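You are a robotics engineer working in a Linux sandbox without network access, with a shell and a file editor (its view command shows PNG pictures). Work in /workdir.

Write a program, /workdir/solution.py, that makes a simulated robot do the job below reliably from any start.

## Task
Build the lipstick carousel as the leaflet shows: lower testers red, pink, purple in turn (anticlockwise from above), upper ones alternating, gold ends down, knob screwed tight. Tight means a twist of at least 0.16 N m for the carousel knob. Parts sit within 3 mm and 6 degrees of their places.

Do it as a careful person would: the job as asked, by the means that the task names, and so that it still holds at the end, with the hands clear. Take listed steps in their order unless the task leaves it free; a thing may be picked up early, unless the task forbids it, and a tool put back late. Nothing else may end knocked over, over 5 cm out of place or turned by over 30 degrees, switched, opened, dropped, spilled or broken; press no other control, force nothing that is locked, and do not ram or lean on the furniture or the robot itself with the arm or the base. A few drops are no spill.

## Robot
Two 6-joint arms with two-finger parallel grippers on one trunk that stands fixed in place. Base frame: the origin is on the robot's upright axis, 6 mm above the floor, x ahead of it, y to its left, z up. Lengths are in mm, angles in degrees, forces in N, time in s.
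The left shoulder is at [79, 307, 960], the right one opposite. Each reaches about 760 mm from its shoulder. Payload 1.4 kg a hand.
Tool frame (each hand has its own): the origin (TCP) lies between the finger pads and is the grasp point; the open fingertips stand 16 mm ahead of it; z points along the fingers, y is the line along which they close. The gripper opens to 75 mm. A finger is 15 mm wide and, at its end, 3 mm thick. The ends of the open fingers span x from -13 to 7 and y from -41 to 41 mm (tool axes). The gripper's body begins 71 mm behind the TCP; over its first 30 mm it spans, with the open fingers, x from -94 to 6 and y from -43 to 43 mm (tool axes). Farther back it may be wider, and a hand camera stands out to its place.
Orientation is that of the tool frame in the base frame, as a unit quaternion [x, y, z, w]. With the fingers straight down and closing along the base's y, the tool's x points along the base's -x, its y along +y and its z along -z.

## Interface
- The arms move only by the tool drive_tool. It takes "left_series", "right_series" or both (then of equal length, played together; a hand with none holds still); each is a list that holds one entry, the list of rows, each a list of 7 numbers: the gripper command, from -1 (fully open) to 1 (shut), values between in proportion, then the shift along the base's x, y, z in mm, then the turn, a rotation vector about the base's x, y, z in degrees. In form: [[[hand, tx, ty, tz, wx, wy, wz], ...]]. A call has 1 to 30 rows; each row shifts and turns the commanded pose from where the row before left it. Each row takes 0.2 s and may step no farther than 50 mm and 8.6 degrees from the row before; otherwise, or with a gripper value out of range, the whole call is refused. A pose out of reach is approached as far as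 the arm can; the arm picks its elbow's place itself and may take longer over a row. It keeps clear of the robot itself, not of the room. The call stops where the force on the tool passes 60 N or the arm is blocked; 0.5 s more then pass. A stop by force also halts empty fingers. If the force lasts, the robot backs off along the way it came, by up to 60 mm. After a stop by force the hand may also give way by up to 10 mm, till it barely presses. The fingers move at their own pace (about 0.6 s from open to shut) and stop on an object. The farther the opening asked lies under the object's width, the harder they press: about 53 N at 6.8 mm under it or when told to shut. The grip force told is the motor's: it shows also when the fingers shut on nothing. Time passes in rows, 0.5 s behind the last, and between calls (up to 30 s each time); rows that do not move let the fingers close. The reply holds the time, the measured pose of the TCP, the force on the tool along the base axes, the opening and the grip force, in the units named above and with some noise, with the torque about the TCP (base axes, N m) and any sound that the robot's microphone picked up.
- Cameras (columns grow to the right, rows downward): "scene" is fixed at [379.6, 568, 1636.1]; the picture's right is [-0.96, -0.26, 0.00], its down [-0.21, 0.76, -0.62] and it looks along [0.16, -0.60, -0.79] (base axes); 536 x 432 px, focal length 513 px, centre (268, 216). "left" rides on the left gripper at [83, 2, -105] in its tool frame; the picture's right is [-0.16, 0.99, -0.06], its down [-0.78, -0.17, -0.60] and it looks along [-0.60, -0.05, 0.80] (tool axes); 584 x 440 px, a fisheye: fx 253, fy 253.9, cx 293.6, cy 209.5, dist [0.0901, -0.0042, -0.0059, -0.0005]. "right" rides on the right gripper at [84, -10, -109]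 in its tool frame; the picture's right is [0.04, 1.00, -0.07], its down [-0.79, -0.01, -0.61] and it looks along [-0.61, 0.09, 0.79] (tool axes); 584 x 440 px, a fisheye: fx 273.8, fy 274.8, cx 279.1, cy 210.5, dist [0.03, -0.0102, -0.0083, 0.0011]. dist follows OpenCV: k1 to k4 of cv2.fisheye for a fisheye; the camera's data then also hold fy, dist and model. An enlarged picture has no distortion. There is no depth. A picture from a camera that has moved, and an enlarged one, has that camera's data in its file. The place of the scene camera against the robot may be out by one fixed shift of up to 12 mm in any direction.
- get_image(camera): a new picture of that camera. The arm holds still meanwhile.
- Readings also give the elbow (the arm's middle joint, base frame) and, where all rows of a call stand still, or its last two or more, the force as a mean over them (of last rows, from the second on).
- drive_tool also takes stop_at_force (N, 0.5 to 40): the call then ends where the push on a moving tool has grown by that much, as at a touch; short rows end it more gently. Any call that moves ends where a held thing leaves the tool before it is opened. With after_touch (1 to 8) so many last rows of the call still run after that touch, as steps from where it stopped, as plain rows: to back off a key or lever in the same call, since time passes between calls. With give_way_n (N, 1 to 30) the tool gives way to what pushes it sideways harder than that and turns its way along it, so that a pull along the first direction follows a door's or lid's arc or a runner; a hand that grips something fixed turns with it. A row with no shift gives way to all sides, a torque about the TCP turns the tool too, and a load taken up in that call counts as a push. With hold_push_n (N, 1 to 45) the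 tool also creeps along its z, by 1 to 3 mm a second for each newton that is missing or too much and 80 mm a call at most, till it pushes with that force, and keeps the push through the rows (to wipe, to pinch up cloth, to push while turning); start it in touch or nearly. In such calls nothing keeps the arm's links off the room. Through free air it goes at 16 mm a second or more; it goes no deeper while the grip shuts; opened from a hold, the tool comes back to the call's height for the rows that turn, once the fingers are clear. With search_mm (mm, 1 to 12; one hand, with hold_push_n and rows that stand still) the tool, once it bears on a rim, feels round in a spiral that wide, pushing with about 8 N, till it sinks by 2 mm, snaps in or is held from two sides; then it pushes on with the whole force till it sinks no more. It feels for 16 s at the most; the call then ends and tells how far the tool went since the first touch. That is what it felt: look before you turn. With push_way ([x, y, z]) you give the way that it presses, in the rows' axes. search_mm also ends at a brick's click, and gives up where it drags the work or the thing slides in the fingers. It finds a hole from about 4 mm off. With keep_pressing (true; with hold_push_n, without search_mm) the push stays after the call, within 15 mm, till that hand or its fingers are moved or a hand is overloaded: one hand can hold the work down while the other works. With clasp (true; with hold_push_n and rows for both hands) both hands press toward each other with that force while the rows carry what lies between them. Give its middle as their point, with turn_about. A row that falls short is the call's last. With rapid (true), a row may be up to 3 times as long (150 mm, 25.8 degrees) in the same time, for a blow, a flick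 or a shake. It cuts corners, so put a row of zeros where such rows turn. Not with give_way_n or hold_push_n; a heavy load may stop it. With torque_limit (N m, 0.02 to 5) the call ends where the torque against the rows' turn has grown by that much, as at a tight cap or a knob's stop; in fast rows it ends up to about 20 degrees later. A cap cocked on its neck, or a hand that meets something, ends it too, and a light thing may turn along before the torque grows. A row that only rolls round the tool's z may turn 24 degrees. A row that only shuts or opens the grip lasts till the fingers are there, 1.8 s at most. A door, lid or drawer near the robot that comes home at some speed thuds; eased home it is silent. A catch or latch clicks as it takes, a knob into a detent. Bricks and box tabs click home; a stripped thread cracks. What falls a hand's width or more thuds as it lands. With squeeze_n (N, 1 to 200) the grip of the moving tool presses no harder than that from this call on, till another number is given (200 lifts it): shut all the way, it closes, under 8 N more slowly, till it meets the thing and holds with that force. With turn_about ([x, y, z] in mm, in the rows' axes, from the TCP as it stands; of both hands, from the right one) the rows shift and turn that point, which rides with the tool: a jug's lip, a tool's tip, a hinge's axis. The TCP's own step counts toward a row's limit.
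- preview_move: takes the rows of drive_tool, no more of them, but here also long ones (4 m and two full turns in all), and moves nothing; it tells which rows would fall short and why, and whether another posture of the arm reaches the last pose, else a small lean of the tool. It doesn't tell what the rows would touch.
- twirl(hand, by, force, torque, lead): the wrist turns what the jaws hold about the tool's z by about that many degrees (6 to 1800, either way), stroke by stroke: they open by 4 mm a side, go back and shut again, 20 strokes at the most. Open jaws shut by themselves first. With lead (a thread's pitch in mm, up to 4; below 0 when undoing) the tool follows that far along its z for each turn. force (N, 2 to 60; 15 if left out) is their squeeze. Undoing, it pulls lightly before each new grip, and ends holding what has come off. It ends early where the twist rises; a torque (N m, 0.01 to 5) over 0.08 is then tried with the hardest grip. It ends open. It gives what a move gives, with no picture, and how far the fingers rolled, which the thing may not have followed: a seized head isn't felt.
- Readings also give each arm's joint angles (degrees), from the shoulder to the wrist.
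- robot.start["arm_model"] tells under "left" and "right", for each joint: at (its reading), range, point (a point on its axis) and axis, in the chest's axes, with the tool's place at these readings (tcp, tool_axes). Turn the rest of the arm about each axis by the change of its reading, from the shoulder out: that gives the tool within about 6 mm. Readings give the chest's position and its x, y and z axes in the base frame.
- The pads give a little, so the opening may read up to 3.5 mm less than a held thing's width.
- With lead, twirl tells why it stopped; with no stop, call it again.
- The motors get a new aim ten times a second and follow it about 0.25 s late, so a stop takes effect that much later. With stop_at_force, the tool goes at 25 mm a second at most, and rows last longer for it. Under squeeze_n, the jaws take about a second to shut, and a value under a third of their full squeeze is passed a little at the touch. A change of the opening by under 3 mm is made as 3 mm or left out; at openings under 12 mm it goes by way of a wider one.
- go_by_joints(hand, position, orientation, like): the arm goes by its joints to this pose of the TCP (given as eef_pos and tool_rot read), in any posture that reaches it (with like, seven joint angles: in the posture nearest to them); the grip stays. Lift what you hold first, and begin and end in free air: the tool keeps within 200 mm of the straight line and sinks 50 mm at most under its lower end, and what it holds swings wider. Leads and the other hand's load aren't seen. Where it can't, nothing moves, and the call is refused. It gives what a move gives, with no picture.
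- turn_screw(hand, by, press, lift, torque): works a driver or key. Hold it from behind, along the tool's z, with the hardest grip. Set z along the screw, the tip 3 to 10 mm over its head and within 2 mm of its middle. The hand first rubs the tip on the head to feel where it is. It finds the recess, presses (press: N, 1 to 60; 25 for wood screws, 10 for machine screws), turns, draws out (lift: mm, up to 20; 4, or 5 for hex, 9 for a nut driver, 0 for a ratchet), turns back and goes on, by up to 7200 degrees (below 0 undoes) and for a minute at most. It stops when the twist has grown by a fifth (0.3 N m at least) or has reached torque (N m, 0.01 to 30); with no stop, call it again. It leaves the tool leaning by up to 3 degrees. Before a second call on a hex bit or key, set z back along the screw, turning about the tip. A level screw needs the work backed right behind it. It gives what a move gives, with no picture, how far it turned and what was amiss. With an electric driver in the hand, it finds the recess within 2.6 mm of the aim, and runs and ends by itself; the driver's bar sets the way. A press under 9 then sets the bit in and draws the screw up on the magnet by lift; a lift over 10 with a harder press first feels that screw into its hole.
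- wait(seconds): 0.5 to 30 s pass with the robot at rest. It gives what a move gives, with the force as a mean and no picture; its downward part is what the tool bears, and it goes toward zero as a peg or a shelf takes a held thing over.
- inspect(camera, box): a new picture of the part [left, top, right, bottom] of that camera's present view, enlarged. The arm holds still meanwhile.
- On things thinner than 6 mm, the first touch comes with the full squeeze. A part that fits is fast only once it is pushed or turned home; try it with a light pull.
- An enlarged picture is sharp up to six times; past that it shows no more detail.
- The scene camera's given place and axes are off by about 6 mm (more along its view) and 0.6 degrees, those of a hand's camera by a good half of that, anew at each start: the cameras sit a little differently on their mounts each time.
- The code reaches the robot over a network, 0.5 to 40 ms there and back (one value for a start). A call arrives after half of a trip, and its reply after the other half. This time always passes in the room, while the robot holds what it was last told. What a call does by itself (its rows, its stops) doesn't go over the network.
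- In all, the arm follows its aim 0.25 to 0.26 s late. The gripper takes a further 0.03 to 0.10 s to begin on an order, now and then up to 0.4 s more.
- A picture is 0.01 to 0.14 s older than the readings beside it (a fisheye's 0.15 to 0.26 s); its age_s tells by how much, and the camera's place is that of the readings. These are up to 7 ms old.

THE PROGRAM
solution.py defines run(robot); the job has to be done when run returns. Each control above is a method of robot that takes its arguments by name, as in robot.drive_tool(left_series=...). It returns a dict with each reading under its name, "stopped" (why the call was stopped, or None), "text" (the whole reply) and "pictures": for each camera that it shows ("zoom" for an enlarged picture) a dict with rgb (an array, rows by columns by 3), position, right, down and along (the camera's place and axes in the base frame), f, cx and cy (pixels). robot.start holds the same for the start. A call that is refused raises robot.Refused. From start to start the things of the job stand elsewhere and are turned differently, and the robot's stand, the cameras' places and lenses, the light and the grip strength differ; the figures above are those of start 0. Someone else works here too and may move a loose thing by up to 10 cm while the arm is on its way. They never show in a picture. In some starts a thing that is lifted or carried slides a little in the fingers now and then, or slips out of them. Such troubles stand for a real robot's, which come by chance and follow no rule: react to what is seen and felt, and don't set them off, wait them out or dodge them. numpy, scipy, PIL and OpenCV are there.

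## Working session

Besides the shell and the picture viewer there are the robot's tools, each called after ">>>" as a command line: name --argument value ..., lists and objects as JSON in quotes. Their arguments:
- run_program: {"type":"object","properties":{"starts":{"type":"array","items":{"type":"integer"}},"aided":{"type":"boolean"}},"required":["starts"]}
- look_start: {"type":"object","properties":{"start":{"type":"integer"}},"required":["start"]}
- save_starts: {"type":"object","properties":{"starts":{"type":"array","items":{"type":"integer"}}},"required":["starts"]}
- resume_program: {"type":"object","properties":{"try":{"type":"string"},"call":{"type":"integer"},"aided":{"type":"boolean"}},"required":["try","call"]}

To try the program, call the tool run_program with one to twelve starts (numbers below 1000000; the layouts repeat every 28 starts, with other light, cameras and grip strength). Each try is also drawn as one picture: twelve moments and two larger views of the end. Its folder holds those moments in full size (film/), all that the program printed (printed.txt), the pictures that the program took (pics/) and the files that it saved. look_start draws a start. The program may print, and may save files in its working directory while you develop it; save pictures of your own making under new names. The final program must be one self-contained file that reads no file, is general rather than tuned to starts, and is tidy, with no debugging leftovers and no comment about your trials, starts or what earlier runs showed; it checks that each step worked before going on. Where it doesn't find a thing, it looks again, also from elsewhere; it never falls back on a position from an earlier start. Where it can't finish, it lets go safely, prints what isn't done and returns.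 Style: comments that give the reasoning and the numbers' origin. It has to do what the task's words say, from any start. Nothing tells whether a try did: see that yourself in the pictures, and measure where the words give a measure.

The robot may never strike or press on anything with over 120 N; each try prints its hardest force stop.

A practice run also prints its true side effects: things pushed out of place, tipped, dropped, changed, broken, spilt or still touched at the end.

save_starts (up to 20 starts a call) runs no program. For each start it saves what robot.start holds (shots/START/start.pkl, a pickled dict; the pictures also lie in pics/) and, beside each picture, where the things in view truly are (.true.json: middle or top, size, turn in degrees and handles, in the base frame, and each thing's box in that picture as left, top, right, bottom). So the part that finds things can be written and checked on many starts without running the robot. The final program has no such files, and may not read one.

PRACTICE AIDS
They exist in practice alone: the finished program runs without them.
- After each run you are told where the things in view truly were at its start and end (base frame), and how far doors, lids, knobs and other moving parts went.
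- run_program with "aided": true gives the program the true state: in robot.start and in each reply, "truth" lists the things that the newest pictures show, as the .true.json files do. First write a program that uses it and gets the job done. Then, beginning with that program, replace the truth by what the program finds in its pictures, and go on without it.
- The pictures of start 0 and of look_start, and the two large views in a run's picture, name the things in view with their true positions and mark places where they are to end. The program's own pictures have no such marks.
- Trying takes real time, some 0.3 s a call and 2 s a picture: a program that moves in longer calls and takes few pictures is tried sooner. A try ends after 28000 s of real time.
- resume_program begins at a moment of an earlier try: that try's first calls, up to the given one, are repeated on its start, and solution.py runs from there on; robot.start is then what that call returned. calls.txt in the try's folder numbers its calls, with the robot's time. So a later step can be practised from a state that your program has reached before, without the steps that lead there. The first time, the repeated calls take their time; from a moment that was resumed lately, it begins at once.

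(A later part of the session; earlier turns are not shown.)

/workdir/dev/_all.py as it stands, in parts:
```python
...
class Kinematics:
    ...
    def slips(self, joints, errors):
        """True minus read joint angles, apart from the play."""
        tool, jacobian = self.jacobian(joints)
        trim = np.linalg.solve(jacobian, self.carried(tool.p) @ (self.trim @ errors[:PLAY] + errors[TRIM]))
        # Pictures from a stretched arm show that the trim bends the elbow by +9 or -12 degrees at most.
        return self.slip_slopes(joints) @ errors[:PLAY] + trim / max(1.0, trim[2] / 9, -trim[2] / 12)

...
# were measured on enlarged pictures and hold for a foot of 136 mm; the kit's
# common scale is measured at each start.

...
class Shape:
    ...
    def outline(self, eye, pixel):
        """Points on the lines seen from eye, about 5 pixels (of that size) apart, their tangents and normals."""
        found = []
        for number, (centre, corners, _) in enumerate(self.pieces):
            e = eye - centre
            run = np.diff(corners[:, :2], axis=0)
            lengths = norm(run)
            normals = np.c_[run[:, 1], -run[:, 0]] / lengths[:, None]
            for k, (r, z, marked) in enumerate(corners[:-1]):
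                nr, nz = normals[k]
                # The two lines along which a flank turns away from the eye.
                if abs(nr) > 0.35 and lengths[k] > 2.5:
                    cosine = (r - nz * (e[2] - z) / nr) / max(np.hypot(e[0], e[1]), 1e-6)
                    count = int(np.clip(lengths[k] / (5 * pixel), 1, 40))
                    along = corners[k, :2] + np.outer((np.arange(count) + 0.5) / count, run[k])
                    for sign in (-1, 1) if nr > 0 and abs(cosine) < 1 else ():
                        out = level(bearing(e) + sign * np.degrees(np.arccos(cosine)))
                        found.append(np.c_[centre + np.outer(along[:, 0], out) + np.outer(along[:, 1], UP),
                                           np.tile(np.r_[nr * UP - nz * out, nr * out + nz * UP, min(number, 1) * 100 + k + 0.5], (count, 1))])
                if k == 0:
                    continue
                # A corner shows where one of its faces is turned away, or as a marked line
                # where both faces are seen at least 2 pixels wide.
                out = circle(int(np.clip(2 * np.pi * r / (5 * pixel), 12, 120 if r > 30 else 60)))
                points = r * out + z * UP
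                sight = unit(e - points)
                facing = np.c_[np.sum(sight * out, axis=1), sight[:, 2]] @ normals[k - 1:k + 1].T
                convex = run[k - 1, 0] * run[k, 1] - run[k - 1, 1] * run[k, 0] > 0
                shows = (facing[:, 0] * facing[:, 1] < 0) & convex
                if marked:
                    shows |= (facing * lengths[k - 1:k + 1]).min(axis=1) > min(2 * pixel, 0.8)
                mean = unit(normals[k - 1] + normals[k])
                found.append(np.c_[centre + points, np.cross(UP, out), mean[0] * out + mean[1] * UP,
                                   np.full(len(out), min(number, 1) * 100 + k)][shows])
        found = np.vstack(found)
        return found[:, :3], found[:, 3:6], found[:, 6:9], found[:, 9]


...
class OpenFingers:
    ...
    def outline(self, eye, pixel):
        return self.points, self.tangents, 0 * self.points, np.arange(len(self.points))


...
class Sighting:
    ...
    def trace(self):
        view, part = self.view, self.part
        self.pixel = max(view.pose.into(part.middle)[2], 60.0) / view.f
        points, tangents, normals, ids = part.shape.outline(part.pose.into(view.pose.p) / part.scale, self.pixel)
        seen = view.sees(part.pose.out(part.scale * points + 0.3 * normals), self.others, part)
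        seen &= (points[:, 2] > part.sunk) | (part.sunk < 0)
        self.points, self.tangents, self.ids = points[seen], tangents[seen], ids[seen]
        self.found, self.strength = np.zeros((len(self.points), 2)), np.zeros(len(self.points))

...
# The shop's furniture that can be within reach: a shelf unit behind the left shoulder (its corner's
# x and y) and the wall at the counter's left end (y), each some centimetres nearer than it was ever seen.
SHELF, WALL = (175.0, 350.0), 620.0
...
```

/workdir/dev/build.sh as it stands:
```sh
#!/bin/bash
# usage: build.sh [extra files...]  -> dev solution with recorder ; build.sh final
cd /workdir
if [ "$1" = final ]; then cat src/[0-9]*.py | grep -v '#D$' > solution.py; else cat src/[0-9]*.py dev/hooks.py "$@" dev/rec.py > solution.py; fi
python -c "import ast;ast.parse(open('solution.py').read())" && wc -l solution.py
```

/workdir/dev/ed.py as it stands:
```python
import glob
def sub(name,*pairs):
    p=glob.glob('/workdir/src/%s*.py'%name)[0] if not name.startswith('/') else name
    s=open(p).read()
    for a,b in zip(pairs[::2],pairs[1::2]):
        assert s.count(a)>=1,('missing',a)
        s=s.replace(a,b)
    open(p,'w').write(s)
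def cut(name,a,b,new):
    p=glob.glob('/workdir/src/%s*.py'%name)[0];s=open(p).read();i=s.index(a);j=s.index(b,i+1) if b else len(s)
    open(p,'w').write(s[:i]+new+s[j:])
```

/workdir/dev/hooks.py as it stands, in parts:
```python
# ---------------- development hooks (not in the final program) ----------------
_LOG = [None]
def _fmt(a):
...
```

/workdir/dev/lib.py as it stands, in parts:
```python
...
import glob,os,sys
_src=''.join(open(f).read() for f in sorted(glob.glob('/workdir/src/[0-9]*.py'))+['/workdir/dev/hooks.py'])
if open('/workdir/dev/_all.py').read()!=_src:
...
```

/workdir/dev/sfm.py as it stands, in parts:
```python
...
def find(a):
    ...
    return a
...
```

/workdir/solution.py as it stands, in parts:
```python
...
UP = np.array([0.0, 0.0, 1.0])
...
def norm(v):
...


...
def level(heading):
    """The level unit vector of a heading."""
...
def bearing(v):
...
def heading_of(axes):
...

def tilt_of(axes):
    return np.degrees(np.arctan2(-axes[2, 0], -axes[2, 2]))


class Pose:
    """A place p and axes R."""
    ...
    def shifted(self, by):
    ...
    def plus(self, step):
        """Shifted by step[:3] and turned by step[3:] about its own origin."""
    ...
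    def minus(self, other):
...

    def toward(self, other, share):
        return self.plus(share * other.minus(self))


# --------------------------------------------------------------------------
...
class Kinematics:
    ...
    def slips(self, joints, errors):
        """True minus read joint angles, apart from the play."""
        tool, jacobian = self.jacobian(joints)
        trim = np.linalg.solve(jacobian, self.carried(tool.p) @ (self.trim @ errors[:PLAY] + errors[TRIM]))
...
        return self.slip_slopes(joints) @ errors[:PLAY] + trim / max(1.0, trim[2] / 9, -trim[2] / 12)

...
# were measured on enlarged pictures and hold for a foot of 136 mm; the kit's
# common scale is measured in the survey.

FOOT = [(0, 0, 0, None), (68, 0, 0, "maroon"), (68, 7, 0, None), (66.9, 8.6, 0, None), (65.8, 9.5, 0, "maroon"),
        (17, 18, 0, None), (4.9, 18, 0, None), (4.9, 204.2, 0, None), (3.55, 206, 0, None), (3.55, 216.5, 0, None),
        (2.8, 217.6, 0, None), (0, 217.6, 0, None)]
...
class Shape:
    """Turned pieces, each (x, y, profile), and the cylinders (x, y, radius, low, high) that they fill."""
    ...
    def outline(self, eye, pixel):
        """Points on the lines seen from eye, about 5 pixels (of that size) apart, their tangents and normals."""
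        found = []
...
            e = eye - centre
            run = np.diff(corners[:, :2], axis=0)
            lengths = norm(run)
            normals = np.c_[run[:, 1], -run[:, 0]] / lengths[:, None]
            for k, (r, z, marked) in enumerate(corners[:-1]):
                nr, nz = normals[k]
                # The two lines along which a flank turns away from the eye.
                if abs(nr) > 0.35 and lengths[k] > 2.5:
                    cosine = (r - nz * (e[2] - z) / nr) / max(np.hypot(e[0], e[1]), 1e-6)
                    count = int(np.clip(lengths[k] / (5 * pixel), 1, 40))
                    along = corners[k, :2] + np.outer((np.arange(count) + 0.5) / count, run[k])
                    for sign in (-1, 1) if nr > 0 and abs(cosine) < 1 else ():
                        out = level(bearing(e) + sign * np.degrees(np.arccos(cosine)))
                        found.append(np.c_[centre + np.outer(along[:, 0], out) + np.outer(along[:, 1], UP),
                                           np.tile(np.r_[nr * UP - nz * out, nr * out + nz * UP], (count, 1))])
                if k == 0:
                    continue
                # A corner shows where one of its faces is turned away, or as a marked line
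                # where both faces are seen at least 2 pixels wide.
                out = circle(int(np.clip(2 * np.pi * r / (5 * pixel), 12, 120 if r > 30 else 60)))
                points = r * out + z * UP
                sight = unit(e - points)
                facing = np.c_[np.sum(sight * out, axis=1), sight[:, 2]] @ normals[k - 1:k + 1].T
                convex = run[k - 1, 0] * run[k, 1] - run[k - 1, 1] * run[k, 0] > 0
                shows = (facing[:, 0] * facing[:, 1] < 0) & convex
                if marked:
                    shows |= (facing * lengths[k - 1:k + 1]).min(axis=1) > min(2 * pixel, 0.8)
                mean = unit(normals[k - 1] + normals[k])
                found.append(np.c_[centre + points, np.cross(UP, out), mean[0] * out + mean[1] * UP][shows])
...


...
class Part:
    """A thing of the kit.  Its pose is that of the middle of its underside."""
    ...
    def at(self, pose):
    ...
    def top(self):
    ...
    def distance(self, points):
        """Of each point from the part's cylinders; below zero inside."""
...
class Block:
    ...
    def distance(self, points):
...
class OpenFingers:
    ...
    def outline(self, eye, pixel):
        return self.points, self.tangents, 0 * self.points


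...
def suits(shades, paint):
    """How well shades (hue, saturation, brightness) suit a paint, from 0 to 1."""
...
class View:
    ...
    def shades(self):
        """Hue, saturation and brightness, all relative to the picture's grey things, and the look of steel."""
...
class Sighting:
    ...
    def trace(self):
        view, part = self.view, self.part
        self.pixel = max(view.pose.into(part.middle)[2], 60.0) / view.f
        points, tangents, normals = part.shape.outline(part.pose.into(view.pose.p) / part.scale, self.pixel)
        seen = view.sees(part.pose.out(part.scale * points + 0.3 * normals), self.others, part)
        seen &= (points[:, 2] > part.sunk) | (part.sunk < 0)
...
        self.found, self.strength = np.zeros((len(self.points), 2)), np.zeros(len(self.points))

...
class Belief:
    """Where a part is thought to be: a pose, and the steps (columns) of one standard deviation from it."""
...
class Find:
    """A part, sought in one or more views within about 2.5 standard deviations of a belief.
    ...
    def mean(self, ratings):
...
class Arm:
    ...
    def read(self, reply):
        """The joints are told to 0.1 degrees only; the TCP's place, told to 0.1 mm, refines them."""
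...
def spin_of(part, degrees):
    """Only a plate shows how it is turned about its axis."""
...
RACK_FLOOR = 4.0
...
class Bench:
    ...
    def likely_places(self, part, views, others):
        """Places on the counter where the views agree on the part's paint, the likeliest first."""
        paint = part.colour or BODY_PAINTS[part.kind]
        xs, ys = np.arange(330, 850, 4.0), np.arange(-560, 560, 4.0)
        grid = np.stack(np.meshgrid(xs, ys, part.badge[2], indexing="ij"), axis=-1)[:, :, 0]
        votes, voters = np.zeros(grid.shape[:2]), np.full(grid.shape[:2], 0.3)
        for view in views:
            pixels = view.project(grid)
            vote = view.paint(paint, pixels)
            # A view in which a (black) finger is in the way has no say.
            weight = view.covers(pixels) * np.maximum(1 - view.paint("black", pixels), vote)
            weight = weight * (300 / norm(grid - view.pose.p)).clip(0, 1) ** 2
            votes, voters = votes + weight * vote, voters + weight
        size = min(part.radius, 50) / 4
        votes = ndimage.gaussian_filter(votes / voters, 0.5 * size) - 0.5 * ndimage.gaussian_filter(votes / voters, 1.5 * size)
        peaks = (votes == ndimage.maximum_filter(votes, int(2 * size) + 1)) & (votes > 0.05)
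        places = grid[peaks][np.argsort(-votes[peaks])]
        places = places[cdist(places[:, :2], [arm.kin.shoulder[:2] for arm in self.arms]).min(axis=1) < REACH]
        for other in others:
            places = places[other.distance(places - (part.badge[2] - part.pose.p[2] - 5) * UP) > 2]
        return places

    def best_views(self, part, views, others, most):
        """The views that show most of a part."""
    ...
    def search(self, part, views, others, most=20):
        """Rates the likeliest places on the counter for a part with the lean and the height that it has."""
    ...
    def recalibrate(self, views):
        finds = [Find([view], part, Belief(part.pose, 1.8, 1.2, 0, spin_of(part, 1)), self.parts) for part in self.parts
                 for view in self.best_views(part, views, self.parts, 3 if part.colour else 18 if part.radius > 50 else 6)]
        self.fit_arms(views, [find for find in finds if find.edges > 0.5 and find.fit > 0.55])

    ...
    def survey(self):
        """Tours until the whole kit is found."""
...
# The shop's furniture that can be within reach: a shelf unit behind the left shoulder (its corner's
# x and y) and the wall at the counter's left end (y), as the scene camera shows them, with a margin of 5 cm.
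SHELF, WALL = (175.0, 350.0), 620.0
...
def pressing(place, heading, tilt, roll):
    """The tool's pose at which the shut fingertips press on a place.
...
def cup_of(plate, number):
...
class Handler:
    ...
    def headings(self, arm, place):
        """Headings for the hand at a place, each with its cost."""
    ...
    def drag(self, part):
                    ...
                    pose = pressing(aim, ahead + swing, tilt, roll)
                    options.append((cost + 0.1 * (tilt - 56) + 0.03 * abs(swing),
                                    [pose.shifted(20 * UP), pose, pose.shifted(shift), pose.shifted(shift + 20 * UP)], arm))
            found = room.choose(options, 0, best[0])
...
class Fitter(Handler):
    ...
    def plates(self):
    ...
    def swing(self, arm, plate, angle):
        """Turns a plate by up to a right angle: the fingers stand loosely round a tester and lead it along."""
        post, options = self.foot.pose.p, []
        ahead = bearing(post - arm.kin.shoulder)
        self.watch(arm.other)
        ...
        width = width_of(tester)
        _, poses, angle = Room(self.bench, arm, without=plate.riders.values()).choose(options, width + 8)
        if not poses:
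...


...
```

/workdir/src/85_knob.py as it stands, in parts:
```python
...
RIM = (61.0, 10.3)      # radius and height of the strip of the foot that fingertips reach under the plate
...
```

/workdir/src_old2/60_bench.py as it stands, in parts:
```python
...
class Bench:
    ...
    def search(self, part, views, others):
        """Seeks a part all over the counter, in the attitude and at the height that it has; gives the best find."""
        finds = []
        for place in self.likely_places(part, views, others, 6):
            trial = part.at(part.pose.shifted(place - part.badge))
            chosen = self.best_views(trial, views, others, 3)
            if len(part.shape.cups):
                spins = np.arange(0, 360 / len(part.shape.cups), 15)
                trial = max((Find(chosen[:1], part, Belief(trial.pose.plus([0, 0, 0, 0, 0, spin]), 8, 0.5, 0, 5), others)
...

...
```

```bash
cd /workdir && rm -rf src_old5 && cp -r src src_old5 && grep -n "limit" src/85_knob.py; cat > /tmp/e.py <<'P'
import sys; sys.path.insert(0,'dev')
from ed import *
sub('20','for number, (centre, corners, _) in enumerate(self.pieces):','for centre, corners, _ in self.pieces:',
'nr * out + nz * UP, min(number, 1) * 100 + k + 0.5], (count, 1))])','nr * out + nz * UP], (count, 1))])',
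'''mean[0] * out + mean[1] * UP,
                                   np.full(len(out), min(number, 1) * 100 + k)][shows])''','mean[0] * out + mean[1] * UP][shows])',
'''        found = np.vstack(found)
        return found[:, :3], found[:, 3:6], found[:, 6:9], found[:, 9]''','        return np.hsplit(np.vstack(found), 3)',
', 0 * self.points, np.arange(len(self.points))',', 0 * self.points',
'common scale is measured at each start.','common scale is measured in the survey.')
sub('30','points, tangents, normals, ids = ','points, tangents, normals = ',
'self.points, self.tangents, self.ids = points[seen], tangents[seen], ids[seen]','self.points, self.tangents = points[seen], tangents[seen]')
sub('70',"each some centimetres nearer than it was ever seen.","as the scene camera shows them, with a margin of 5 cm.")
sub('10',"# Pictures from a stretched arm show that the trim bends the elbow by +9 or -12 degrees at most.","# A stretched arm cannot take the whole trim: its elbow yields by +9 or -12 degrees (measured by camera).")
P
python /tmp/e.py; dev/build.sh final; awk 'length>120{print FILENAME":"FNR": "length}' src/*.py | while read l; do f=${l%%:*}; n=$(echo $l | cut -d: -f2); s=$(sed -n ${n}p $f); case "$s" in *'#D') ;; *) echo "$l"; echo "$s";; esac; done
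python - <<'P'
import ast,re,collections
s=open('/workdir/solution.py').read();t=ast.parse(s)
words=collections.Counter(re.findall(r'[A-Za-z_]\w*',re.sub(r'""".*?"""|#[^\n]*','',s,flags=re.S)))
print([w for w,c in words.items() if c==1 and re.search(r'(def |class |import |^|self\.|, )'+w+r'\b( =|\(|,|$|:)',s,flags=re.M)])
for f in ast.walk(t):
    if isinstance(f,ast.FunctionDef):
        st={n.id for n in ast.walk(f) if isinstance(n,ast.Name) and isinstance(n.ctx,ast.Store)}|{a.arg for a in f.args.args}
        ld={n.id for n in ast.walk(f) if isinstance(n,ast.Name) and isinstance(n.ctx,ast.Load)}
        u=st-ld-{'_','self'}
        if u: print(f.name,u)
P
```

```text
127:    def gets_tight(self, arm, poses, rim, limit):
140:            tight = np.mean(twists[-3:]) > limit        # a single reading is off by up to 0.05
2499 solution.py
src/20_shapes.py:120: 121
SHAPES = {"foot": Shape([(0, 0, FOOT)], [(0, 0, 68, 0, 9), (0, 0, 30, 9, 16), (0, 0, 5, 9, 204), (0, 0, 3.6, 204, 217)]),
src/20_shapes.py:125: 129
          "carousel": plain_shape([(0, 0, 0, None), (70, 0, 0, None), (70, 30, 0, None), (55, 198, 0, None), (0, 228, 0, None)]),
src/20_shapes.py:205: 121
            enter, leave = np.maximum(nearest - half, np.minimum(t0, t1)), np.minimum(nearest + half, np.maximum(t0, t1))
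src/30_vision.py:54: 122
        self.field = np.float16(np.dstack([xx - yy, 2 * xy]) / (xx + yy + 0.05 ** 2 + (1.5 * self.grain) ** 2)[..., None])
src/30_vision.py:268: 125
    return Belief(upright, 2 * doubt, min(0.5 * doubt, 0.8), 1.5 / doubt if part.colour else 0.2, spin_of(part, 1.5 * doubt))
src/60_bench.py:48: 124
        return cv2.GaussianBlur(np.float32(self.robot.get_image(camera=arm.side)["pictures"][arm.side]["rgb"]), (0, 0), 1.5)
src/60_bench.py:98: 124
            depth = cv2.distanceTransform(cv2.medianBlur(np.uint8(suits(view.shades(), "maroon") > 0.5), 9), cv2.DIST_L2, 3)
src/60_bench.py:127: 127
        votes = ndimage.gaussian_filter(votes / voters, 0.5 * size) - 0.5 * ndimage.gaussian_filter(votes / voters, 1.5 * size)
src/60_bench.py:216: 123
                 for view in self.best_views(part, views, self.parts, 3 if part.colour else 18 if part.radius > 50 else 6)]
src/80_build.py:70: 122
        bench.parts = [part for part in bench.parts if part not in gone] + [Part("carousel", self.foot.pose, bench.scale)]
src/80_build.py:169: 122
        find = max((Find(views, part, Belief(pose, 3, 3, 5, spin_of(part, 3), pads), self.bench.parts) for pose in swung),
src/80_build.py:228: 124
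        leans = [lean for lean in (0, -8, 8, -20, 20, -45, 45) if abs(lean) < 0.6 * bearing([part.height, 2 * part.radius])]
src/80_build.py:261: 121
                if min(part.at(part.pose.shifted(share * shift)).distance(room.points).min() for share in (0.5, 1)) < 12:
src/80_build.py:269: 124
                                    [pose.shifted(20 * UP), pose, pose.shifted(shift), pose.shifted(shift + 20 * UP)], arm))
src/80_build.py:430: 123
        for tester, share, tilt, follow in itertools.product(plate.riders.values(), (1.0, 0.7, 0.4), (45, 52), (0.5, 0.8)):
src/85_knob.py:73: 121
        tilt = np.interp(norm((knob.pose.p - arm.kin.shoulder)[:2]), (540, 620), (50, 60))      # flatter reaches farther
src/85_knob.py:80: 121
        back = np.linspace(heading_of(arm.pose.R), headings[0], int(abs(heading_of(arm.pose.R) - headings[0]) / 6.8) + 2)
src/85_knob.py:105: 122
            pose = pressing(self.foot.pose.p + plate.scale * (RIM[1] * UP - RIM[0] * level(heading)), heading, tilt, roll)
src/90_main.py:12: 124
        parts = [part for part in self.bench.parts if (part.kind, part.colour) == (kind, colour) and part not in self.stack]
src/90_main.py:95: 122
            first, colour = next(((number, rider.colour) for number, rider in top.riders.items()), (self.cup, colours[0]))
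src/90_main.py:143: 121
        floors = [bench.table, bench.table + RACK_FLOOR * bench.scale] + [cup_of(plate, 0)[2] for plate in self.plates()]
['tilt_of', '__matmul__', 'toward', '__str__', 'getattr']
outline {'pixel', 'eye'}
```

```bash
cd /workdir && cat > /tmp/e.py <<'P'
import sys; sys.path.insert(0,'dev')
from ed import *
sub('70',"as the scene camera shows them, with a margin of 5 cm.","measured on pictures, less a margin of some centimetres.")
sub('00','''def tilt_of(axes):
    return np.degrees(np.arctan2(-axes[2, 0], -axes[2, 2]))


''','','''
    def toward(self, other, share):
        return self.plus(share * other.minus(self))
''','')
sub('/workdir/dev/hooks.py','_LOG = [None]','''def tilt_of(axes): return np.degrees(np.arctan2(-axes[2, 0], -axes[2, 2]))
_LOG = [None]''')
sub('20','''Shape([(0, 0, FOOT)], [(0, 0, 68''','''Shape([(0, 0, FOOT)],
                        [(0, 0, 68''',
'''(70, 30, 0, None), (55, 198, 0, None), (0, 228, 0, None)]),''','''(70, 30, 0, None), (55, 198, 0, None),
                                   (0, 228, 0, None)]),''',
'''            enter, leave = np.maximum(nearest - half, np.minimum(t0, t1)), np.minimum(nearest + half, np.maximum(t0, t1))''',
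'''            enter = np.maximum(nearest - half, np.minimum(t0, t1))
            leave = np.minimum(nearest + half, np.maximum(t0, t1))''')
sub('30','''        self.field = np.float16(np.dstack([xx - yy, 2 * xy]) / (xx + yy + 0.05 ** 2 + (1.5 * self.grain) ** 2)[..., None])''',
'''        strength = xx + yy + 0.05 ** 2 + (1.5 * self.grain) ** 2
        self.field = np.float16(np.dstack([xx - yy, 2 * xy]) / strength[..., None])''',
'''1.5 / doubt if part.colour else 0.2, spin_of(part, 1.5 * doubt))''','''1.5 / doubt if part.colour else 0.2,
                  spin_of(part, 1.5 * doubt))''')
sub('60','''        return cv2.GaussianBlur(np.float32(self.robot.get_image(camera=arm.side)["pictures"][arm.side]["rgb"]), (0, 0), 1.5)''',
'''        picture = self.robot.get_image(camera=arm.side)["pictures"][arm.side]
        return cv2.GaussianBlur(np.float32(picture["rgb"]), (0, 0), 1.5)''',
'''            depth = cv2.distanceTransform(cv2.medianBlur(np.uint8(suits(view.shades(), "maroon") > 0.5), 9), cv2.DIST_L2, 3)
            _, thickness, _, pixel = cv2.minMaxLoc(depth)''',
'''            maroon = cv2.medianBlur(np.uint8(suits(view.shades(), "maroon") > 0.5), 9)
            _, thickness, _, pixel = cv2.minMaxLoc(cv2.distanceTransform(maroon, cv2.DIST_L2, 3))''',
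'''        size = min(part.radius, 50) / 4
        votes = ndimage.gaussian_filter(votes / voters, 0.5 * size) - 0.5 * ndimage.gaussian_filter(votes / voters, 1.5 * size)''',
'''        votes, size = votes / voters, min(part.radius, 50) / 4
        votes = ndimage.gaussian_filter(votes, 0.5 * size) - 0.5 * ndimage.gaussian_filter(votes, 1.5 * size)''',
'''        finds = [Find([view], part, Belief(part.pose, 1.8, 1.2, 0, spin_of(part, 1)), self.parts) for part in self.parts
                 for view in self.best_views(part, views, self.parts, 3 if part.colour else 18 if part.radius > 50 else 6)]
''','''        finds = []
        for part in self.parts:
            belief = Belief(part.pose, 1.8, 1.2, 0, spin_of(part, 1))
            most = 3 if part.colour else len(views) if part.radius > 50 else 6      # wide discs tell the most
            finds += [Find([view], part, belief, self.parts) for view in self.best_views(part, views, self.parts, most)]
''')
sub('80','''        bench.parts = [part for part in bench.parts if part not in gone] + [Part("carousel", self.foot.pose, bench.scale)]''',
'''        bench.parts = [part for part in bench.parts if part not in gone]
        bench.parts.append(Part("carousel", self.foot.pose, bench.scale))''',
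'''self.bench.parts) for pose in swung),
                   key=lambda find: find.score)''','''self.bench.parts)
                    for pose in swung), key=lambda find: find.score)''',
'''        leans = [lean for lean in (0, -8, 8, -20, 20, -45, 45) if abs(lean) < 0.6 * bearing([part.height, 2 * part.radius])]''',
'''        toppling = bearing([part.height, 2 * part.radius])
        leans = [lean for lean in (0, -8, 8, -20, 20, -45, 45) if abs(lean) < 0.6 * toppling]''',
'''                if min(part.at(part.pose.shifted(share * shift)).distance(room.points).min() for share in (0.5, 1)) < 12:''',
'''                twins = [part.at(part.pose.shifted(share * shift)) for share in (0.5, 1)]
                if min(twin.distance(room.points).min() for twin in twins) < 12:''',
'''                    options.append((cost + 0.1 * (tilt - 56) + 0.03 * abs(swing),
                                    [pose.shifted(20 * UP), pose, pose.shifted(shift), pose.shifted(shift + 20 * UP)], arm))''',
'''                    path = [pose.shifted(20 * UP), pose, pose.shifted(shift), pose.shifted(shift + 20 * UP)]
                    options.append((cost + 0.1 * (tilt - 56) + 0.03 * abs(swing), path, arm))''',
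'''        for tester, share, tilt, follow in itertools.product(plate.riders.values(), (1.0, 0.7, 0.4), (45, 52), (0.5, 0.8)):''',
'''        for tester, share, tilt, follow in itertools.product(testers, (1.0, 0.7, 0.4), (45, 52), (0.5, 0.8)):''',
'''        post, options = self.foot.pose.p, []
''','''        post, testers, options = self.foot.pose.p, plate.riders.values(), []
''','without=plate.riders.values())','without=testers)')
sub('85','''        tilt = np.interp(norm((knob.pose.p - arm.kin.shoulder)[:2]), (540, 620), (50, 60))      # flatter reaches farther''',
'''        distance = norm((knob.pose.p - arm.kin.shoulder)[:2])
        tilt = np.interp(distance, (540, 620), (50, 60))        # a flatter hand reaches farther''',
'''        back = np.linspace(heading_of(arm.pose.R), headings[0], int(abs(heading_of(arm.pose.R) - headings[0]) / 6.8) + 2)''',
'''        present = heading_of(arm.pose.R)
        back = np.linspace(present, headings[0], int(abs(present - headings[0]) / 6.8) + 2)''',
'''            pose = pressing(self.foot.pose.p + plate.scale * (RIM[1] * UP - RIM[0] * level(heading)), heading, tilt, roll)''',
'''            place = self.foot.pose.p + plate.scale * (RIM[1] * UP - RIM[0] * level(heading))
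            pose = pressing(place, heading, tilt, roll)''')
sub('90','''        parts = [part for part in self.bench.parts if (part.kind, part.colour) == (kind, colour) and part not in self.stack]''',
'''        parts = [part for part in self.bench.parts
                 if (part.kind, part.colour) == (kind, colour) and part not in self.stack]''',
'''            first, colour = next(((number, rider.colour) for number, rider in top.riders.items()), (self.cup, colours[0]))''',
'''            first, colour = next(((cup, rider.colour) for cup, rider in top.riders.items()), (self.cup, colours[0]))''',
'''        floors = [bench.table, bench.table + RACK_FLOOR * bench.scale] + [cup_of(plate, 0)[2] for plate in self.plates()]''',
'''        floors = [bench.table, bench.table + RACK_FLOOR * bench.scale]
        floors += [cup_of(plate, 0)[2] for plate in self.plates()]''')
P
python /tmp/e.py; dev/build.sh final; awk 'length>120' solution.py; sed -n 125,175p src/85_knob.py; head -20 dev/t9.py; head -12 dev/t41.py
```

```text
2509 solution.py
        Of three gaps the middle one counts, as a glint on the knob can spoil one.
        """
        now, before = np.median(self.gaps[-3:] or self.gap), np.median(self.gaps[-9:-6] or np.inf)
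        return 3.5 < now < before - 0.5

    def gets_tight(self, arm, poses, rim, limit):
        """Makes a stroke step by step, feeling the twist after each, and ends it where the knob is tight.

        The loose foot would turn along at 0.05 N m, so the hand pushes down, and the other presses on the foot's rim.
        """
        self.steer_by_plate(arm.other, rim.shifted(2.5 * UP))
        self.steer_by_plate(arm.other, rim.shifted(-UP), free=False)
        ramp, rim, twists = np.linspace(0, HOLD_DOWN, 7), arm.other.pose, [0.0, 0.0]
        arm.other.bear([rim] * 7, ramp)
        arm.bear(poses[:1] * 7, ramp)
        for pose in poses[1:]:
            arm.bear([pose], [HOLD_DOWN])
            twists.append(arm.torque[2] + np.cross(arm.pose.p - self.foot.top, arm.force)[2] / 1000)
            tight = np.mean(twists[-3:]) > limit        # a single reading is off by up to 0.05
            self.stiff_steps += np.mean(twists[-3:]) > 0.6 * TIGHT
            if tight or self.stiff_steps > STIFF_STEPS:
                break
        note(' TWISTS', np.array(twists[2:]), arm.force, arm.other.force)  #D
        arm.bear([pose] * 7, ramp[::-1])
        arm.other.bear([rim] * 7, ramp[::-1])
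        return tight

    def tighten(self, arm, knob):
        self.bench.retire(arm.other)
        while self.runs_free():
            with self.on_knob(arm, knob, 54, SQUEEZE) as poses:
                arm.bear(poses[2::2], [0.5] * len(poses))
        tights = []
        with self.at_rim(arm.other) as rim:
            # A poor grip can twist the fingers too, so a second one has to feel nearly as much.
            while tights[-2:] != [True, True] and len(tights) < 14 and self.stiff_steps <= STIFF_STEPS:
                with self.on_knob(arm, knob, 30, 200) as poses:
                    tights.append(self.gets_tight(arm, poses, rim, 0.8 * TIGHT if any(tights[-1:]) else TIGHT))
        arm.follow([backed(arm.pose)])
        if tights[-2:] != [True, True]:
            raise Unfinished("the knob was not felt to be tight")
        if np.median(self.gaps[-3:]) > 4.5:
            raise Unfinished("the knob is tight, but not down")


from lib import *
import re,resource
for run in sys.argv[1:]:
    S._LOG[0]=open(f'/tmp/s{run}.txt','w')
    t0=time.time();st,B,V=survey_views(run,18)
    try: B.interpret(V)
    except Trouble as e: print(e)
    L=open(f'/tmp/s{run}.txt').read()
    sc=sorted((float(m[1]),m[0]) for m in re.findall(r'search (\D+) \[.*\] ([\d.]+)',L))
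    print(run,compare(B,st['truth']).split('stretch')[1],'t',round(time.time()-t0),len(B.clutter),(B.clutter[:,2].max(initial=0)-B.table).round(),sc[:2],resource.getrusage(0).ru_maxrss//1000,flush=True)
    del V,B
from lib import *
run,c0,c1=sys.argv[1],int(sys.argv[2]),int(sys.argv[3])
st,L=load(run)
b=restore(f'/workdir/runs/{run}/ck_{c0}.pkl');B=b.bench
class R: pass
rb=R();V=[]
for a in B.arms:a.robot=rb;a.held=None
for name,k,r in L[c0:c1]:
    if name=='inspect':
        rb.inspect=lambda **k:r;a=getattr(B,k['camera']);V.append(a.look(a.camera.out([[0,0,1]])))
    elif name!='get_image':
        for a in B.arms:a.read(r)
```

```bash
cd /workdir && dev/build.sh && cd dev && timeout 500 python t9.py 028_start97 2>&1 | tail -3 | cut -c1-300
```

```text
2628 solution.py
    print(run,compare(B,st['truth']).split('stretch')[1],'t',round(time.time()-t0),len(B.clutter),(B.clutter[:,2].max(initial=0)-B.table).round(),sc[:2],resource.getrusage(0).ru_maxrss//1000,flush=True)
                        ~~^^^^^^^^^
KeyError: 'truth'
```

>>> run_program --starts '[112,113,114,115,116,117,118,119]'

```text
start 112: the program ran to its end; ended at 991 s after 695 calls; force stops 0; side effects: none; picture: runs/035_start112/film.png
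truly, at the start (base frame, mm): carousel foot middle [533.0, -36.0, 845.0], turned -87.0 degrees; thrust ring middle [674.0, -44.0, 739.0], turned -90.0 degrees; thrust ring middle [703.0, 241.0, 739.0], turned -109.0 degrees; large carousel plate middle [478.0, 149.0, 753.0], turned -77.0 degrees; spacer tube middle [457.0, 265.0, 760.0], turned -95.0 degrees; small carousel plate middle [627.0, 168.0, 753.0], turned -82.0 degrees; sign drum middle [635.0, -180.0, 758.0], turned -122.0 degrees; red lipstick tester middle [410.0, -289.0, 774.0], turned 86.0 degrees; pink lipstick tester middle [466.0, -258.0, 774.0], turned -71.0 degrees; purple lipstick tester middle [441.0, -164.0, 774.0], turned 49.0 degrees; red lipstick tester middle [487.0, -175.0, 774.0], turned -133.0 degrees; pink lipstick tester middle [431.0, -205.0, 774.0], turned -39.0 degrees; purple lipstick tester middle [445.0, -342.0, 774.0], turned -148.0 degrees; orange lipstick tester middle [476.0, -217.0, 774.0], turned -49.0 degrees; brown lipstick tester middle [420.0, -247.0, 774.0], turned 110.0 degrees; orange lipstick tester middle [399.0, -330.0, 774.0], turned 44.0 degrees
truly, at the end (base frame, mm): carousel foot middle [533.0, -36.0, 845.0], turned -87.0 degrees; thrust ring middle [674.0, -44.0, 739.0], turned -90.0 degrees; large carousel plate middle [533.0, -36.0, 780.0], turned -140.0 degrees; spacer tube middle [532.0, -36.0, 824.0], turned -125.0 degrees; small carousel plate middle [627.0, 168.0, 753.0], turned -82.0 degrees; sign drum middle [635.0, -180.0, 758.0], turned -122.0 degrees; red lipstick tester middle [484.0, -17.0, 802.0], turned 73.0 degrees; pink lipstick tester middle [493.0, -70.0, 802.0], turned -47.0 degrees; purple lipstick tester middle [541.0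, -88.0, 802.0], turned 140.0 degrees; red lipstick tester middle [583.0, -55.0, 802.0], turned 50.0 degrees; pink lipstick tester middle [575.0, -3.0, 802.0], turned -152.0 degrees; purple lipstick tester middle [525.0, 16.0, 802.0], turned 102.0 degrees; orange lipstick tester middle [476.0, -217.0, 774.0], turned -49.0 degrees; brown lipstick tester middle [420.0, -247.0, 774.0], turned 110.0 degrees; orange lipstick tester middle [399.0, -330.0, 774.0], turned 44.0 degrees; brown lipstick tester middle [455.0, -300.0, 774.0], turned 137.0 degrees
Trouble: the ring is not seen where it should be.
Trouble: the ring is not seen where it should be.
Trouble: the ring is out of reach.
Trouble: the ring is out of reach.
Trouble: the ring is out of reach.
Trouble: the ring is out of reach.
Trouble: the ring is not seen where it should be.
Trouble: the ring is out of reach.
Not finished, for the ring is out of reach. Still to do: small plate, drum, orange tester, brown tester, orange tester, brown tester, knob, ring, tightening the knob.
real 1162 cpu 133 MB 384

start 113: the program ran to its end; ended at 1081 s after 826 calls; force stops 0; side effects: none; picture: runs/035_start113/film.png
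truly, at the start (base frame, mm): carousel foot middle [523.0, 62.0, 860.0], turned -107.0 degrees; thrust ring middle [721.0, 48.0, 754.0], turned -93.0 degrees; thrust ring middle [529.0, 408.0, 754.0], turned -77.0 degrees; large carousel plate middle [601.0, 278.0, 768.0], turned -86.0 degrees; spacer tube middle [490.0, 386.0, 775.0], turned -63.0 degrees; small carousel plate middle [414.0, 221.0, 768.0], turned -90.0 degrees; sign drum middle [607.0, -80.0, 773.0], turned -83.0 degrees; red lipstick tester middle [511.0, -261.0, 789.0], turned 73.0 degrees; pink lipstick tester middle [520.0, -198.0, 789.0], turned -168.0 degrees; purple lipstick tester middle [430.0, -161.0, 789.0], turned -174.0 degrees; red lipstick tester middle [466.0, -132.0, 789.0], turned -132.0 degrees; pink lipstick tester middle [457.0, -195.0, 789.0], turned -146.0 degrees; purple lipstick tester middle [574.0, -265.0, 789.0], turned 109.0 degrees; orange lipstick tester middle [493.0, -165.0, 789.0], turned 58.0 degrees; brown lipstick tester middle [484.0, -228.0, 789.0], turned -40.0 degrees; orange lipstick tester middle [538.0, -294.0, 789.0], turned 70.0 degrees
truly, at the end (base frame, mm): carousel foot middle [523.0, 62.0, 860.0], turned -107.0 degrees; thrust ring middle [523.0, 62.0, 772.0], turned -82.0 degrees; thrust ring middle [523.0, 62.0, 869.0], turned -36.0 degrees; large carousel plate middle [523.0, 62.0, 795.0], turned 144.0 degrees; spacer tube middle [523.0, 62.0, 839.0], turned -36.0 degrees; small carousel plate middle [523.0, 62.0, 892.0], turned 120.0 degrees; sign drum middle [523.0, 62.0, 933.0], turned -67.0 degrees; red lipstick tester middle [566.0, 31.0, 817.0], turned -140.0 degrees; pink lipstick tester middle [475.0, 41.0, 817.0], turned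 -139.0 degrees; purple lipstick tester middle [529.0, 115.0, 817.0], turned 106.0 degrees; red lipstick tester middle [481.0, 94.0, 817.0], turned 144.0 degrees; pink lipstick tester middle [572.0, 83.0, 817.0], turned 65.0 degrees; purple lipstick tester middle [518.0, 10.0, 817.0], turned -171.0 degrees; orange lipstick tester middle [565.0, 51.0, 913.0], turned -133.0 degrees; brown lipstick tester middle [534.0, 103.0, 913.0], turned -138.0 degrees; orange lipstick tester middle [482.0, 74.0, 913.0], turned 111.0 degrees
real 2176 cpu 121 MB 369

start 114: the program ran to its end; ended at 1061 s after 804 calls; force stops 0; side effects: none; picture: runs/035_start114/film.png
truly, at the start (base frame, mm): carousel foot middle [503.0, 19.0, 848.0], turned -93.0 degrees; thrust ring middle [667.0, 116.0, 751.0], turned -97.0 degrees; thrust ring middle [613.0, 353.0, 751.0], turned -111.0 degrees; large carousel plate middle [468.0, 250.0, 764.0], turned -94.0 degrees; spacer tube middle [528.0, 338.0, 770.0], turned -60.0 degrees; small carousel plate middle [620.0, 257.0, 764.0], turned -70.0 degrees; sign drum middle [636.0, -178.0, 768.0], turned -78.0 degrees; red lipstick tester middle [446.0, -219.0, 783.0], turned -154.0 degrees; pink lipstick tester middle [493.0, -186.0, 783.0], turned 86.0 degrees; purple lipstick tester middle [461.0, -103.0, 783.0], turned 140.0 degrees; red lipstick tester middle [504.0, -108.0, 783.0], turned -50.0 degrees; pink lipstick tester middle [456.0, -141.0, 783.0], turned -81.0 degrees; purple lipstick tester middle [483.0, -263.0, 783.0], turned 169.0 degrees; orange lipstick tester middle [499.0, -147.0, 783.0], turned 123.0 degrees; brown lipstick tester middle [451.0, -180.0, 783.0], turned 27.0 degrees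; orange lipstick tester middle [440.0, -257.0, 783.0], turned 31.0 degrees
truly, at the end (base frame, mm): carousel foot middle [499.0, 16.0, 848.0], turned -100.0 degrees; thrust ring middle [499.0, 16.0, 856.0], turned -119.0 degrees; thrust ring middle [499.0, 17.0, 768.0], turned -146.0 degrees; large carousel plate middle [499.0, 16.0, 789.0], turned 112.0 degrees; spacer tube middle [499.0, 16.0, 828.0], turned -105.0 degrees; small carousel plate middle [499.0, 16.0, 877.0], turned 115.0 degrees; sign drum middle [499.0, 17.0, 915.0], turned -110.0 degrees; red lipstick tester middle [482.0, 61.0, 808.0], turned 98.0 degrees; pink lipstick tester middle [452.0, 23.0, 808.0], turned 103.0 degrees; purple lipstick tester middle [469.0, -22.0, 808.0], turned -154.0 degrees; red lipstick tester middle [517.0, -29.0, 808.0], turned 21.0 degrees; pink lipstick tester middle [548.0, 9.0, 808.0], turned 101.0 degrees; purple lipstick tester middle [530.0, 54.0, 808.0], turned 78.0 degrees; orange lipstick tester middle [462.0, 29.0, 896.0], turned 131.0 degrees; brown lipstick tester middle [512.0, 53.0, 896.0], turned -100.0 degrees; orange lipstick tester middle [536.0, 3.0, 896.0], turned -166.0 degrees
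real 2201 cpu 124 MB 364

start 115: the program ran to its end; ended at 1158 s after 868 calls; force stops 0; side effects: none; picture: runs/035_start115/film.png
truly, at the start (base frame, mm): carousel foot middle [559.0, 2.0, 854.0], turned -71.0 degrees; thrust ring middle [668.0, -50.0, 748.0], turned -101.0 degrees; thrust ring middle [641.0, 275.0, 748.0], turned -103.0 degrees; large carousel plate middle [673.0, 177.0, 762.0], turned -115.0 degrees; spacer tube middle [488.0, 301.0, 769.0], turned -116.0 degrees; small carousel plate middle [485.0, 195.0, 762.0], turned -103.0 degrees; sign drum middle [656.0, -201.0, 767.0], turned -92.0 degrees; red lipstick tester middle [455.0, -319.0, 783.0], turned -157.0 degrees; pink lipstick tester middle [508.0, -283.0, 783.0], turned 96.0 degrees; purple lipstick tester middle [473.0, -192.0, 783.0], turned -40.0 degrees; red lipstick tester middle [519.0, -198.0, 783.0], turned -98.0 degrees; pink lipstick tester middle [467.0, -234.0, 783.0], turned -175.0 degrees; purple lipstick tester middle [496.0, -368.0, 783.0], turned -93.0 degrees; orange lipstick tester middle [513.0, -241.0, 783.0], turned 132.0 degrees; brown lipstick tester middle [461.0, -277.0, 783.0], turned 177.0 degrees; orange lipstick tester middle [449.0, -362.0, 783.0], turned -47.0 degrees
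truly, at the end (base frame, mm): carousel foot middle [573.0, 1.0, 854.0], turned -78.0 degrees; thrust ring middle [573.0, 1.0, 863.0], turned -138.0 degrees; large carousel plate middle [573.0, 1.0, 789.0], turned 110.0 degrees; spacer tube middle [573.0, 1.0, 833.0], turned -153.0 degrees; small carousel plate middle [573.0, 1.0, 886.0], turned 106.0 degrees; sign drum middle [573.0, 1.0, 928.0], turned -79.0 degrees; red lipstick tester middle [556.0, 51.0, 811.0], turned 98.0 degrees; pink lipstick tester middle [521.0, 10.0, 811.0], turned 111.0 degrees; purple lipstick tester middle [608.0, 41.0, 811.0], turned -156.0 degrees; red lipstick tester middle [591.0, -50.0, 811.0], turned -10.0 degrees; pink lipstick tester middle [626.0, -9.0, 811.0], turned -13.0 degrees; purple lipstick tester middle [538.0, -40.0, 811.0], turned -13.0 degrees; orange lipstick tester middle [535.0, 21.0, 907.0], turned 150.0 degrees; brown lipstick tester middle [595.0, 38.0, 907.0], turned 72.0 degrees; orange lipstick tester middle [611.0, -21.0, 907.0], turned 139.0 degrees; brown lipstick tester middle [552.0, -37.0, 907.0], turned -148.0 degrees
real 2449 cpu 123 MB 369

start 116: the program ran to its end; ended at 1247 s after 946 calls; force stops 0; side effects: none; picture: runs/035_start116/film.png
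truly, at the start (base frame, mm): carousel foot middle [501.0, -6.0, 860.0], turned -83.0 degrees; thrust ring middle [664.0, 50.0, 748.0], turned -90.0 degrees; thrust ring middle [607.0, 351.0, 748.0], turned -60.0 degrees; large carousel plate middle [625.0, 235.0, 763.0], turned -91.0 degrees; spacer tube middle [538.0, 321.0, 770.0], turned -87.0 degrees; small carousel plate middle [432.0, 227.0, 763.0], turned -89.0 degrees; sign drum middle [589.0, -202.0, 768.0], turned -74.0 degrees; red lipstick tester middle [446.0, -284.0, 785.0], turned -175.0 degrees; pink lipstick tester middle [495.0, -238.0, 785.0], turned -171.0 degrees; purple lipstick tester middle [444.0, -149.0, 785.0], turned 0.0 degrees; red lipstick tester middle [493.0, -148.0, 785.0], turned -155.0 degrees; pink lipstick tester middle [445.0, -194.0, 785.0], turned -152.0 degrees; purple lipstick tester middle [497.0, -328.0, 785.0], turned 179.0 degrees; orange lipstick tester middle [494.0, -193.0, 785.0], turned 114.0 degrees; brown lipstick tester middle [445.0, -239.0, 785.0], turned -62.0 degrees; orange lipstick tester middle [447.0, -329.0, 785.0], turned 145.0 degrees
truly, at the end (base frame, mm): carousel foot middle [501.0, -8.0, 860.0], turned -84.0 degrees; thrust ring middle [501.0, -8.0, 869.0], turned -105.0 degrees; thrust ring middle [501.0, -8.0, 768.0], turned -81.0 degrees; large carousel plate middle [501.0, -8.0, 792.0], turned 123.0 degrees; spacer tube middle [501.0, -7.0, 838.0], turned -129.0 degrees; small carousel plate middle [501.0, -8.0, 894.0], turned 120.0 degrees; sign drum middle [501.0, -8.0, 938.0], turned -51.0 degrees; red lipstick tester middle [471.0, 38.0, 814.0], turned 89.0 degrees; pink lipstick tester middle [446.0, -11.0, 814.0], turned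 -144.0 degrees; purple lipstick tester middle [527.0, 41.0, 814.0], turned -114.0 degrees; red lipstick tester middle [531.0, -55.0, 814.0], turned -69.0 degrees; pink lipstick tester middle [557.0, -6.0, 814.0], turned 21.0 degrees; purple lipstick tester middle [476.0, -58.0, 814.0], turned -91.0 degrees; orange lipstick tester middle [458.0, 3.0, 916.0], turned 136.0 degrees; brown lipstick tester middle [514.0, 35.0, 916.0], turned -163.0 degrees; orange lipstick tester middle [545.0, -20.0, 916.0], turned -25.0 degrees
Trouble: the left arm stopped: stopped in row 13 (left hand): the held thing left the tool; the commanded pose is now the measured one.
real 2373 cpu 126 MB 368

start 117: the program ran to its end; ended at 1151 s after 856 calls; force stops 0; side effects: none; picture: runs/035_start117/film.png
truly, at the start (base frame, mm): carousel foot middle [571.0, -84.0, 851.0], turned -95.0 degrees; thrust ring middle [722.0, -33.0, 740.0], turned -85.0 degrees; thrust ring middle [624.0, 302.0, 740.0], turned -124.0 degrees; large carousel plate middle [639.0, 171.0, 754.0], turned -107.0 degrees; spacer tube middle [495.0, 301.0, 762.0], turned -138.0 degrees; small carousel plate middle [468.0, 151.0, 754.0], turned -102.0 degrees; sign drum middle [730.0, -111.0, 760.0], turned -74.0 degrees; red lipstick tester middle [465.0, -344.0, 776.0], turned -57.0 degrees; pink lipstick tester middle [492.0, -283.0, 776.0], turned -147.0 degrees; purple lipstick tester middle [412.0, -221.0, 776.0], turned -168.0 degrees; red lipstick tester middle [457.0, -202.0, 776.0], turned -125.0 degrees; pink lipstick tester middle [430.0, -262.0, 776.0], turned -106.0 degrees; purple lipstick tester middle [528.0, -365.0, 776.0], turned -79.0 degrees; orange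 lipstick tester middle [475.0, -242.0, 776.0], turned 16.0 degrees; brown lipstick tester middle [448.0, -303.0, 776.0], turned -41.0 degrees; orange lipstick tester middle [483.0, -385.0, 776.0], turned 65.0 degrees
truly, at the end (base frame, mm): carousel foot middle [578.0, -89.0, 851.0], turned -96.0 degrees; thrust ring middle [578.0, -89.0, 759.0], turned -110.0 degrees; thrust ring middle [579.0, -89.0, 860.0], turned -162.0 degrees; large carousel plate middle [579.0, -89.0, 783.0], turned 94.0 degrees; spacer tube middle [578.0, -89.0, 828.0], turned -177.0 degrees; small carousel plate middle [579.0, -89.0, 884.0], turned 140.0 degrees; sign drum middle [578.0, -89.0, 927.0], turned -73.0 degrees; red lipstick tester middle [576.0, -34.0, 805.0], turned -172.0 degrees; pink lipstick tester middle [530.0, -65.0, 805.0], turned -83.0 degrees; purple lipstick tester middle [625.0, -59.0, 805.0], turned 78.0 degrees; red lipstick tester middle [582.0, -144.0, 805.0], turned -52.0 degrees; pink lipstick tester middle [629.0, -114.0, 805.0], turned 60.0 degrees; purple lipstick tester middle [533.0, -120.0, 805.0], turned -59.0 degrees; orange lipstick tester middle [624.0, -86.0, 906.0], turned -137.0 degrees; brown lipstick tester middle [576.0, -45.0, 906.0], turned -118.0 degrees; orange lipstick tester middle [535.0, -94.0, 906.0], turned 99.0 degrees
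real 2413 cpu 126 MB 363

start 118: the program ran to its end; ended at 1080 s after 828 calls; force stops 0; side effects: none; picture: runs/035_start118/film.png
truly, at the start (base frame, mm): carousel foot middle [537.0, 43.0, 853.0], turned -68.0 degrees; thrust ring middle [738.0, 141.0, 754.0], turned -62.0 degrees; thrust ring middle [660.0, 368.0, 754.0], turned -101.0 degrees; large carousel plate middle [445.0, 243.0, 766.0], turned -70.0 degrees; spacer tube middle [521.0, 352.0, 773.0], turned -37.0 degrees; small carousel plate middle [636.0, 280.0, 766.0], turned -76.0 degrees; sign drum middle [650.0, -163.0, 771.0], turned -92.0 degrees; red lipstick tester middle [512.0, -251.0, 787.0], turned -16.0 degrees; pink lipstick tester middle [537.0, -196.0, 787.0], turned -12.0 degrees; purple lipstick tester middle [465.0, -139.0, 787.0], turned 125.0 degrees; red lipstick tester middle [505.0, -122.0, 787.0], turned -100.0 degrees; pink lipstick tester middle [480.0, -176.0, 787.0], turned -22.0 degrees; purple lipstick tester middle [568.0, -270.0, 787.0], turned -130.0 degrees; orange lipstick tester middle [521.0, -159.0, 787.0], turned -59.0 degrees; brown lipstick tester middle [496.0, -214.0, 787.0], turned -128.0 degrees; orange lipstick tester middle [527.0, -288.0, 787.0], turned -41.0 degrees
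truly, at the end (base frame, mm): carousel foot middle [536.0, 42.0, 853.0], turned -72.0 degrees; thrust ring middle [536.0, 42.0, 862.0], turned -80.0 degrees; large carousel plate middle [536.0, 42.0, 792.0], turned 145.0 degrees; spacer tube middle [536.0, 41.0, 833.0], turned -76.0 degrees; small carousel plate middle [536.0, 42.0, 883.0], turned 114.0 degrees; sign drum middle [536.0, 42.0, 922.0], turned -76.0 degrees; red lipstick tester middle [496.0, 71.0, 812.0], turned -92.0 degrees; pink lipstick tester middle [491.0, 21.0, 812.0], turned -25.0 degrees; purple lipstick tester middle [542.0, 92.0, 812.0], turned 18.0 degrees; red lipstick tester middle [577.0, 12.0, 812.0], turned 66.0 degrees; pink lipstick tester middle [582.0, 62.0, 812.0], turned 152.0 degrees; purple lipstick tester middle [531.0, -8.0, 812.0], turned -16.0 degrees; orange lipstick tester middle [499.0, 56.0, 903.0], turned -42.0 degrees; brown lipstick tester middle [552.0, 79.0, 903.0], turned 102.0 degrees; orange lipstick tester middle [574.0, 26.0, 903.0], turned 147.0 degrees; brown lipstick tester middle [521.0, 5.0, 903.0], turned 78.0 degrees
real 2337 cpu 120 MB 364

start 119: the program ran to its end; ended at 1012 s after 722 calls; force stops 0; side effects: none; picture: runs/035_start119/film.png
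truly, at the start (base frame, mm): carousel foot middle [533.0, -70.0, 851.0], turned -90.0 degrees; thrust ring middle [625.0, 56.0, 751.0], turned -87.0 degrees; thrust ring middle [730.0, 252.0, 751.0], turned -98.0 degrees; large carousel plate middle [660.0, 177.0, 764.0], turned -87.0 degrees; spacer tube middle [582.0, 291.0, 771.0], turned -123.0 degrees; small carousel plate middle [471.0, 178.0, 764.0], turned -99.0 degrees; sign drum middle [607.0, -236.0, 769.0], turned -115.0 degrees; red lipstick tester middle [454.0, -323.0, 784.0], turned 122.0 degrees; pink lipstick tester middle [483.0, -271.0, 784.0], turned -23.0 degrees; purple lipstick tester middle [417.0, -208.0, 784.0], turned 120.0 degrees; red lipstick tester middle [459.0, -194.0, 784.0], turned 127.0 degrees; pink lipstick tester middle [429.0, -246.0, 784.0], turned -176.0 degrees; purple lipstick tester middle [508.0, -347.0, 784.0], turned -149.0 degrees; orange lipstick tester middle [471.0, -232.0, 784.0], turned -139.0 degrees; brown lipstick tester middle [441.0, -284.0, 784.0], turned 36.0 degrees; orange lipstick tester middle [466.0, -361.0, 784.0], turned 88.0 degrees
truly, at the end (base frame, mm): carousel foot middle [538.0, -71.0, 851.0], turned -91.0 degrees; thrust ring middle [538.0, -71.0, 768.0], turned -75.0 degrees; thrust ring middle [538.0, -71.0, 859.0], turned -131.0 degrees; large carousel plate middle [538.0, -72.0, 790.0], turned 128.0 degrees; spacer tube middle [537.0, -71.0, 831.0], turned -137.0 degrees; small carousel plate middle [538.0, -72.0, 881.0], turned 100.0 degrees; sign drum middle [538.0, -71.0, 920.0], turned -97.0 degrees; red lipstick tester middle [508.0, -32.0, 810.0], turned 36.0 degrees; pink lipstick tester middle [488.0, -78.0, 810.0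], turned 8.0 degrees; purple lipstick tester middle [558.0, -26.0, 810.0], turned 4.0 degrees; red lipstick tester middle [568.0, -112.0, 810.0], turned -86.0 degrees; pink lipstick tester middle [588.0, -66.0, 810.0], turned 0.0 degrees; purple lipstick tester middle [519.0, -117.0, 810.0], turned -41.0 degrees; orange lipstick tester middle [505.0, -49.0, 901.0], turned -119.0 degrees; brown lipstick tester middle [562.0, -39.0, 901.0], turned -76.0 degrees; orange lipstick tester middle [571.0, -95.0, 901.0], turned -91.0 degrees
Trouble: the spacer sticks on the post.
real 2017 cpu 116 MB 378
```

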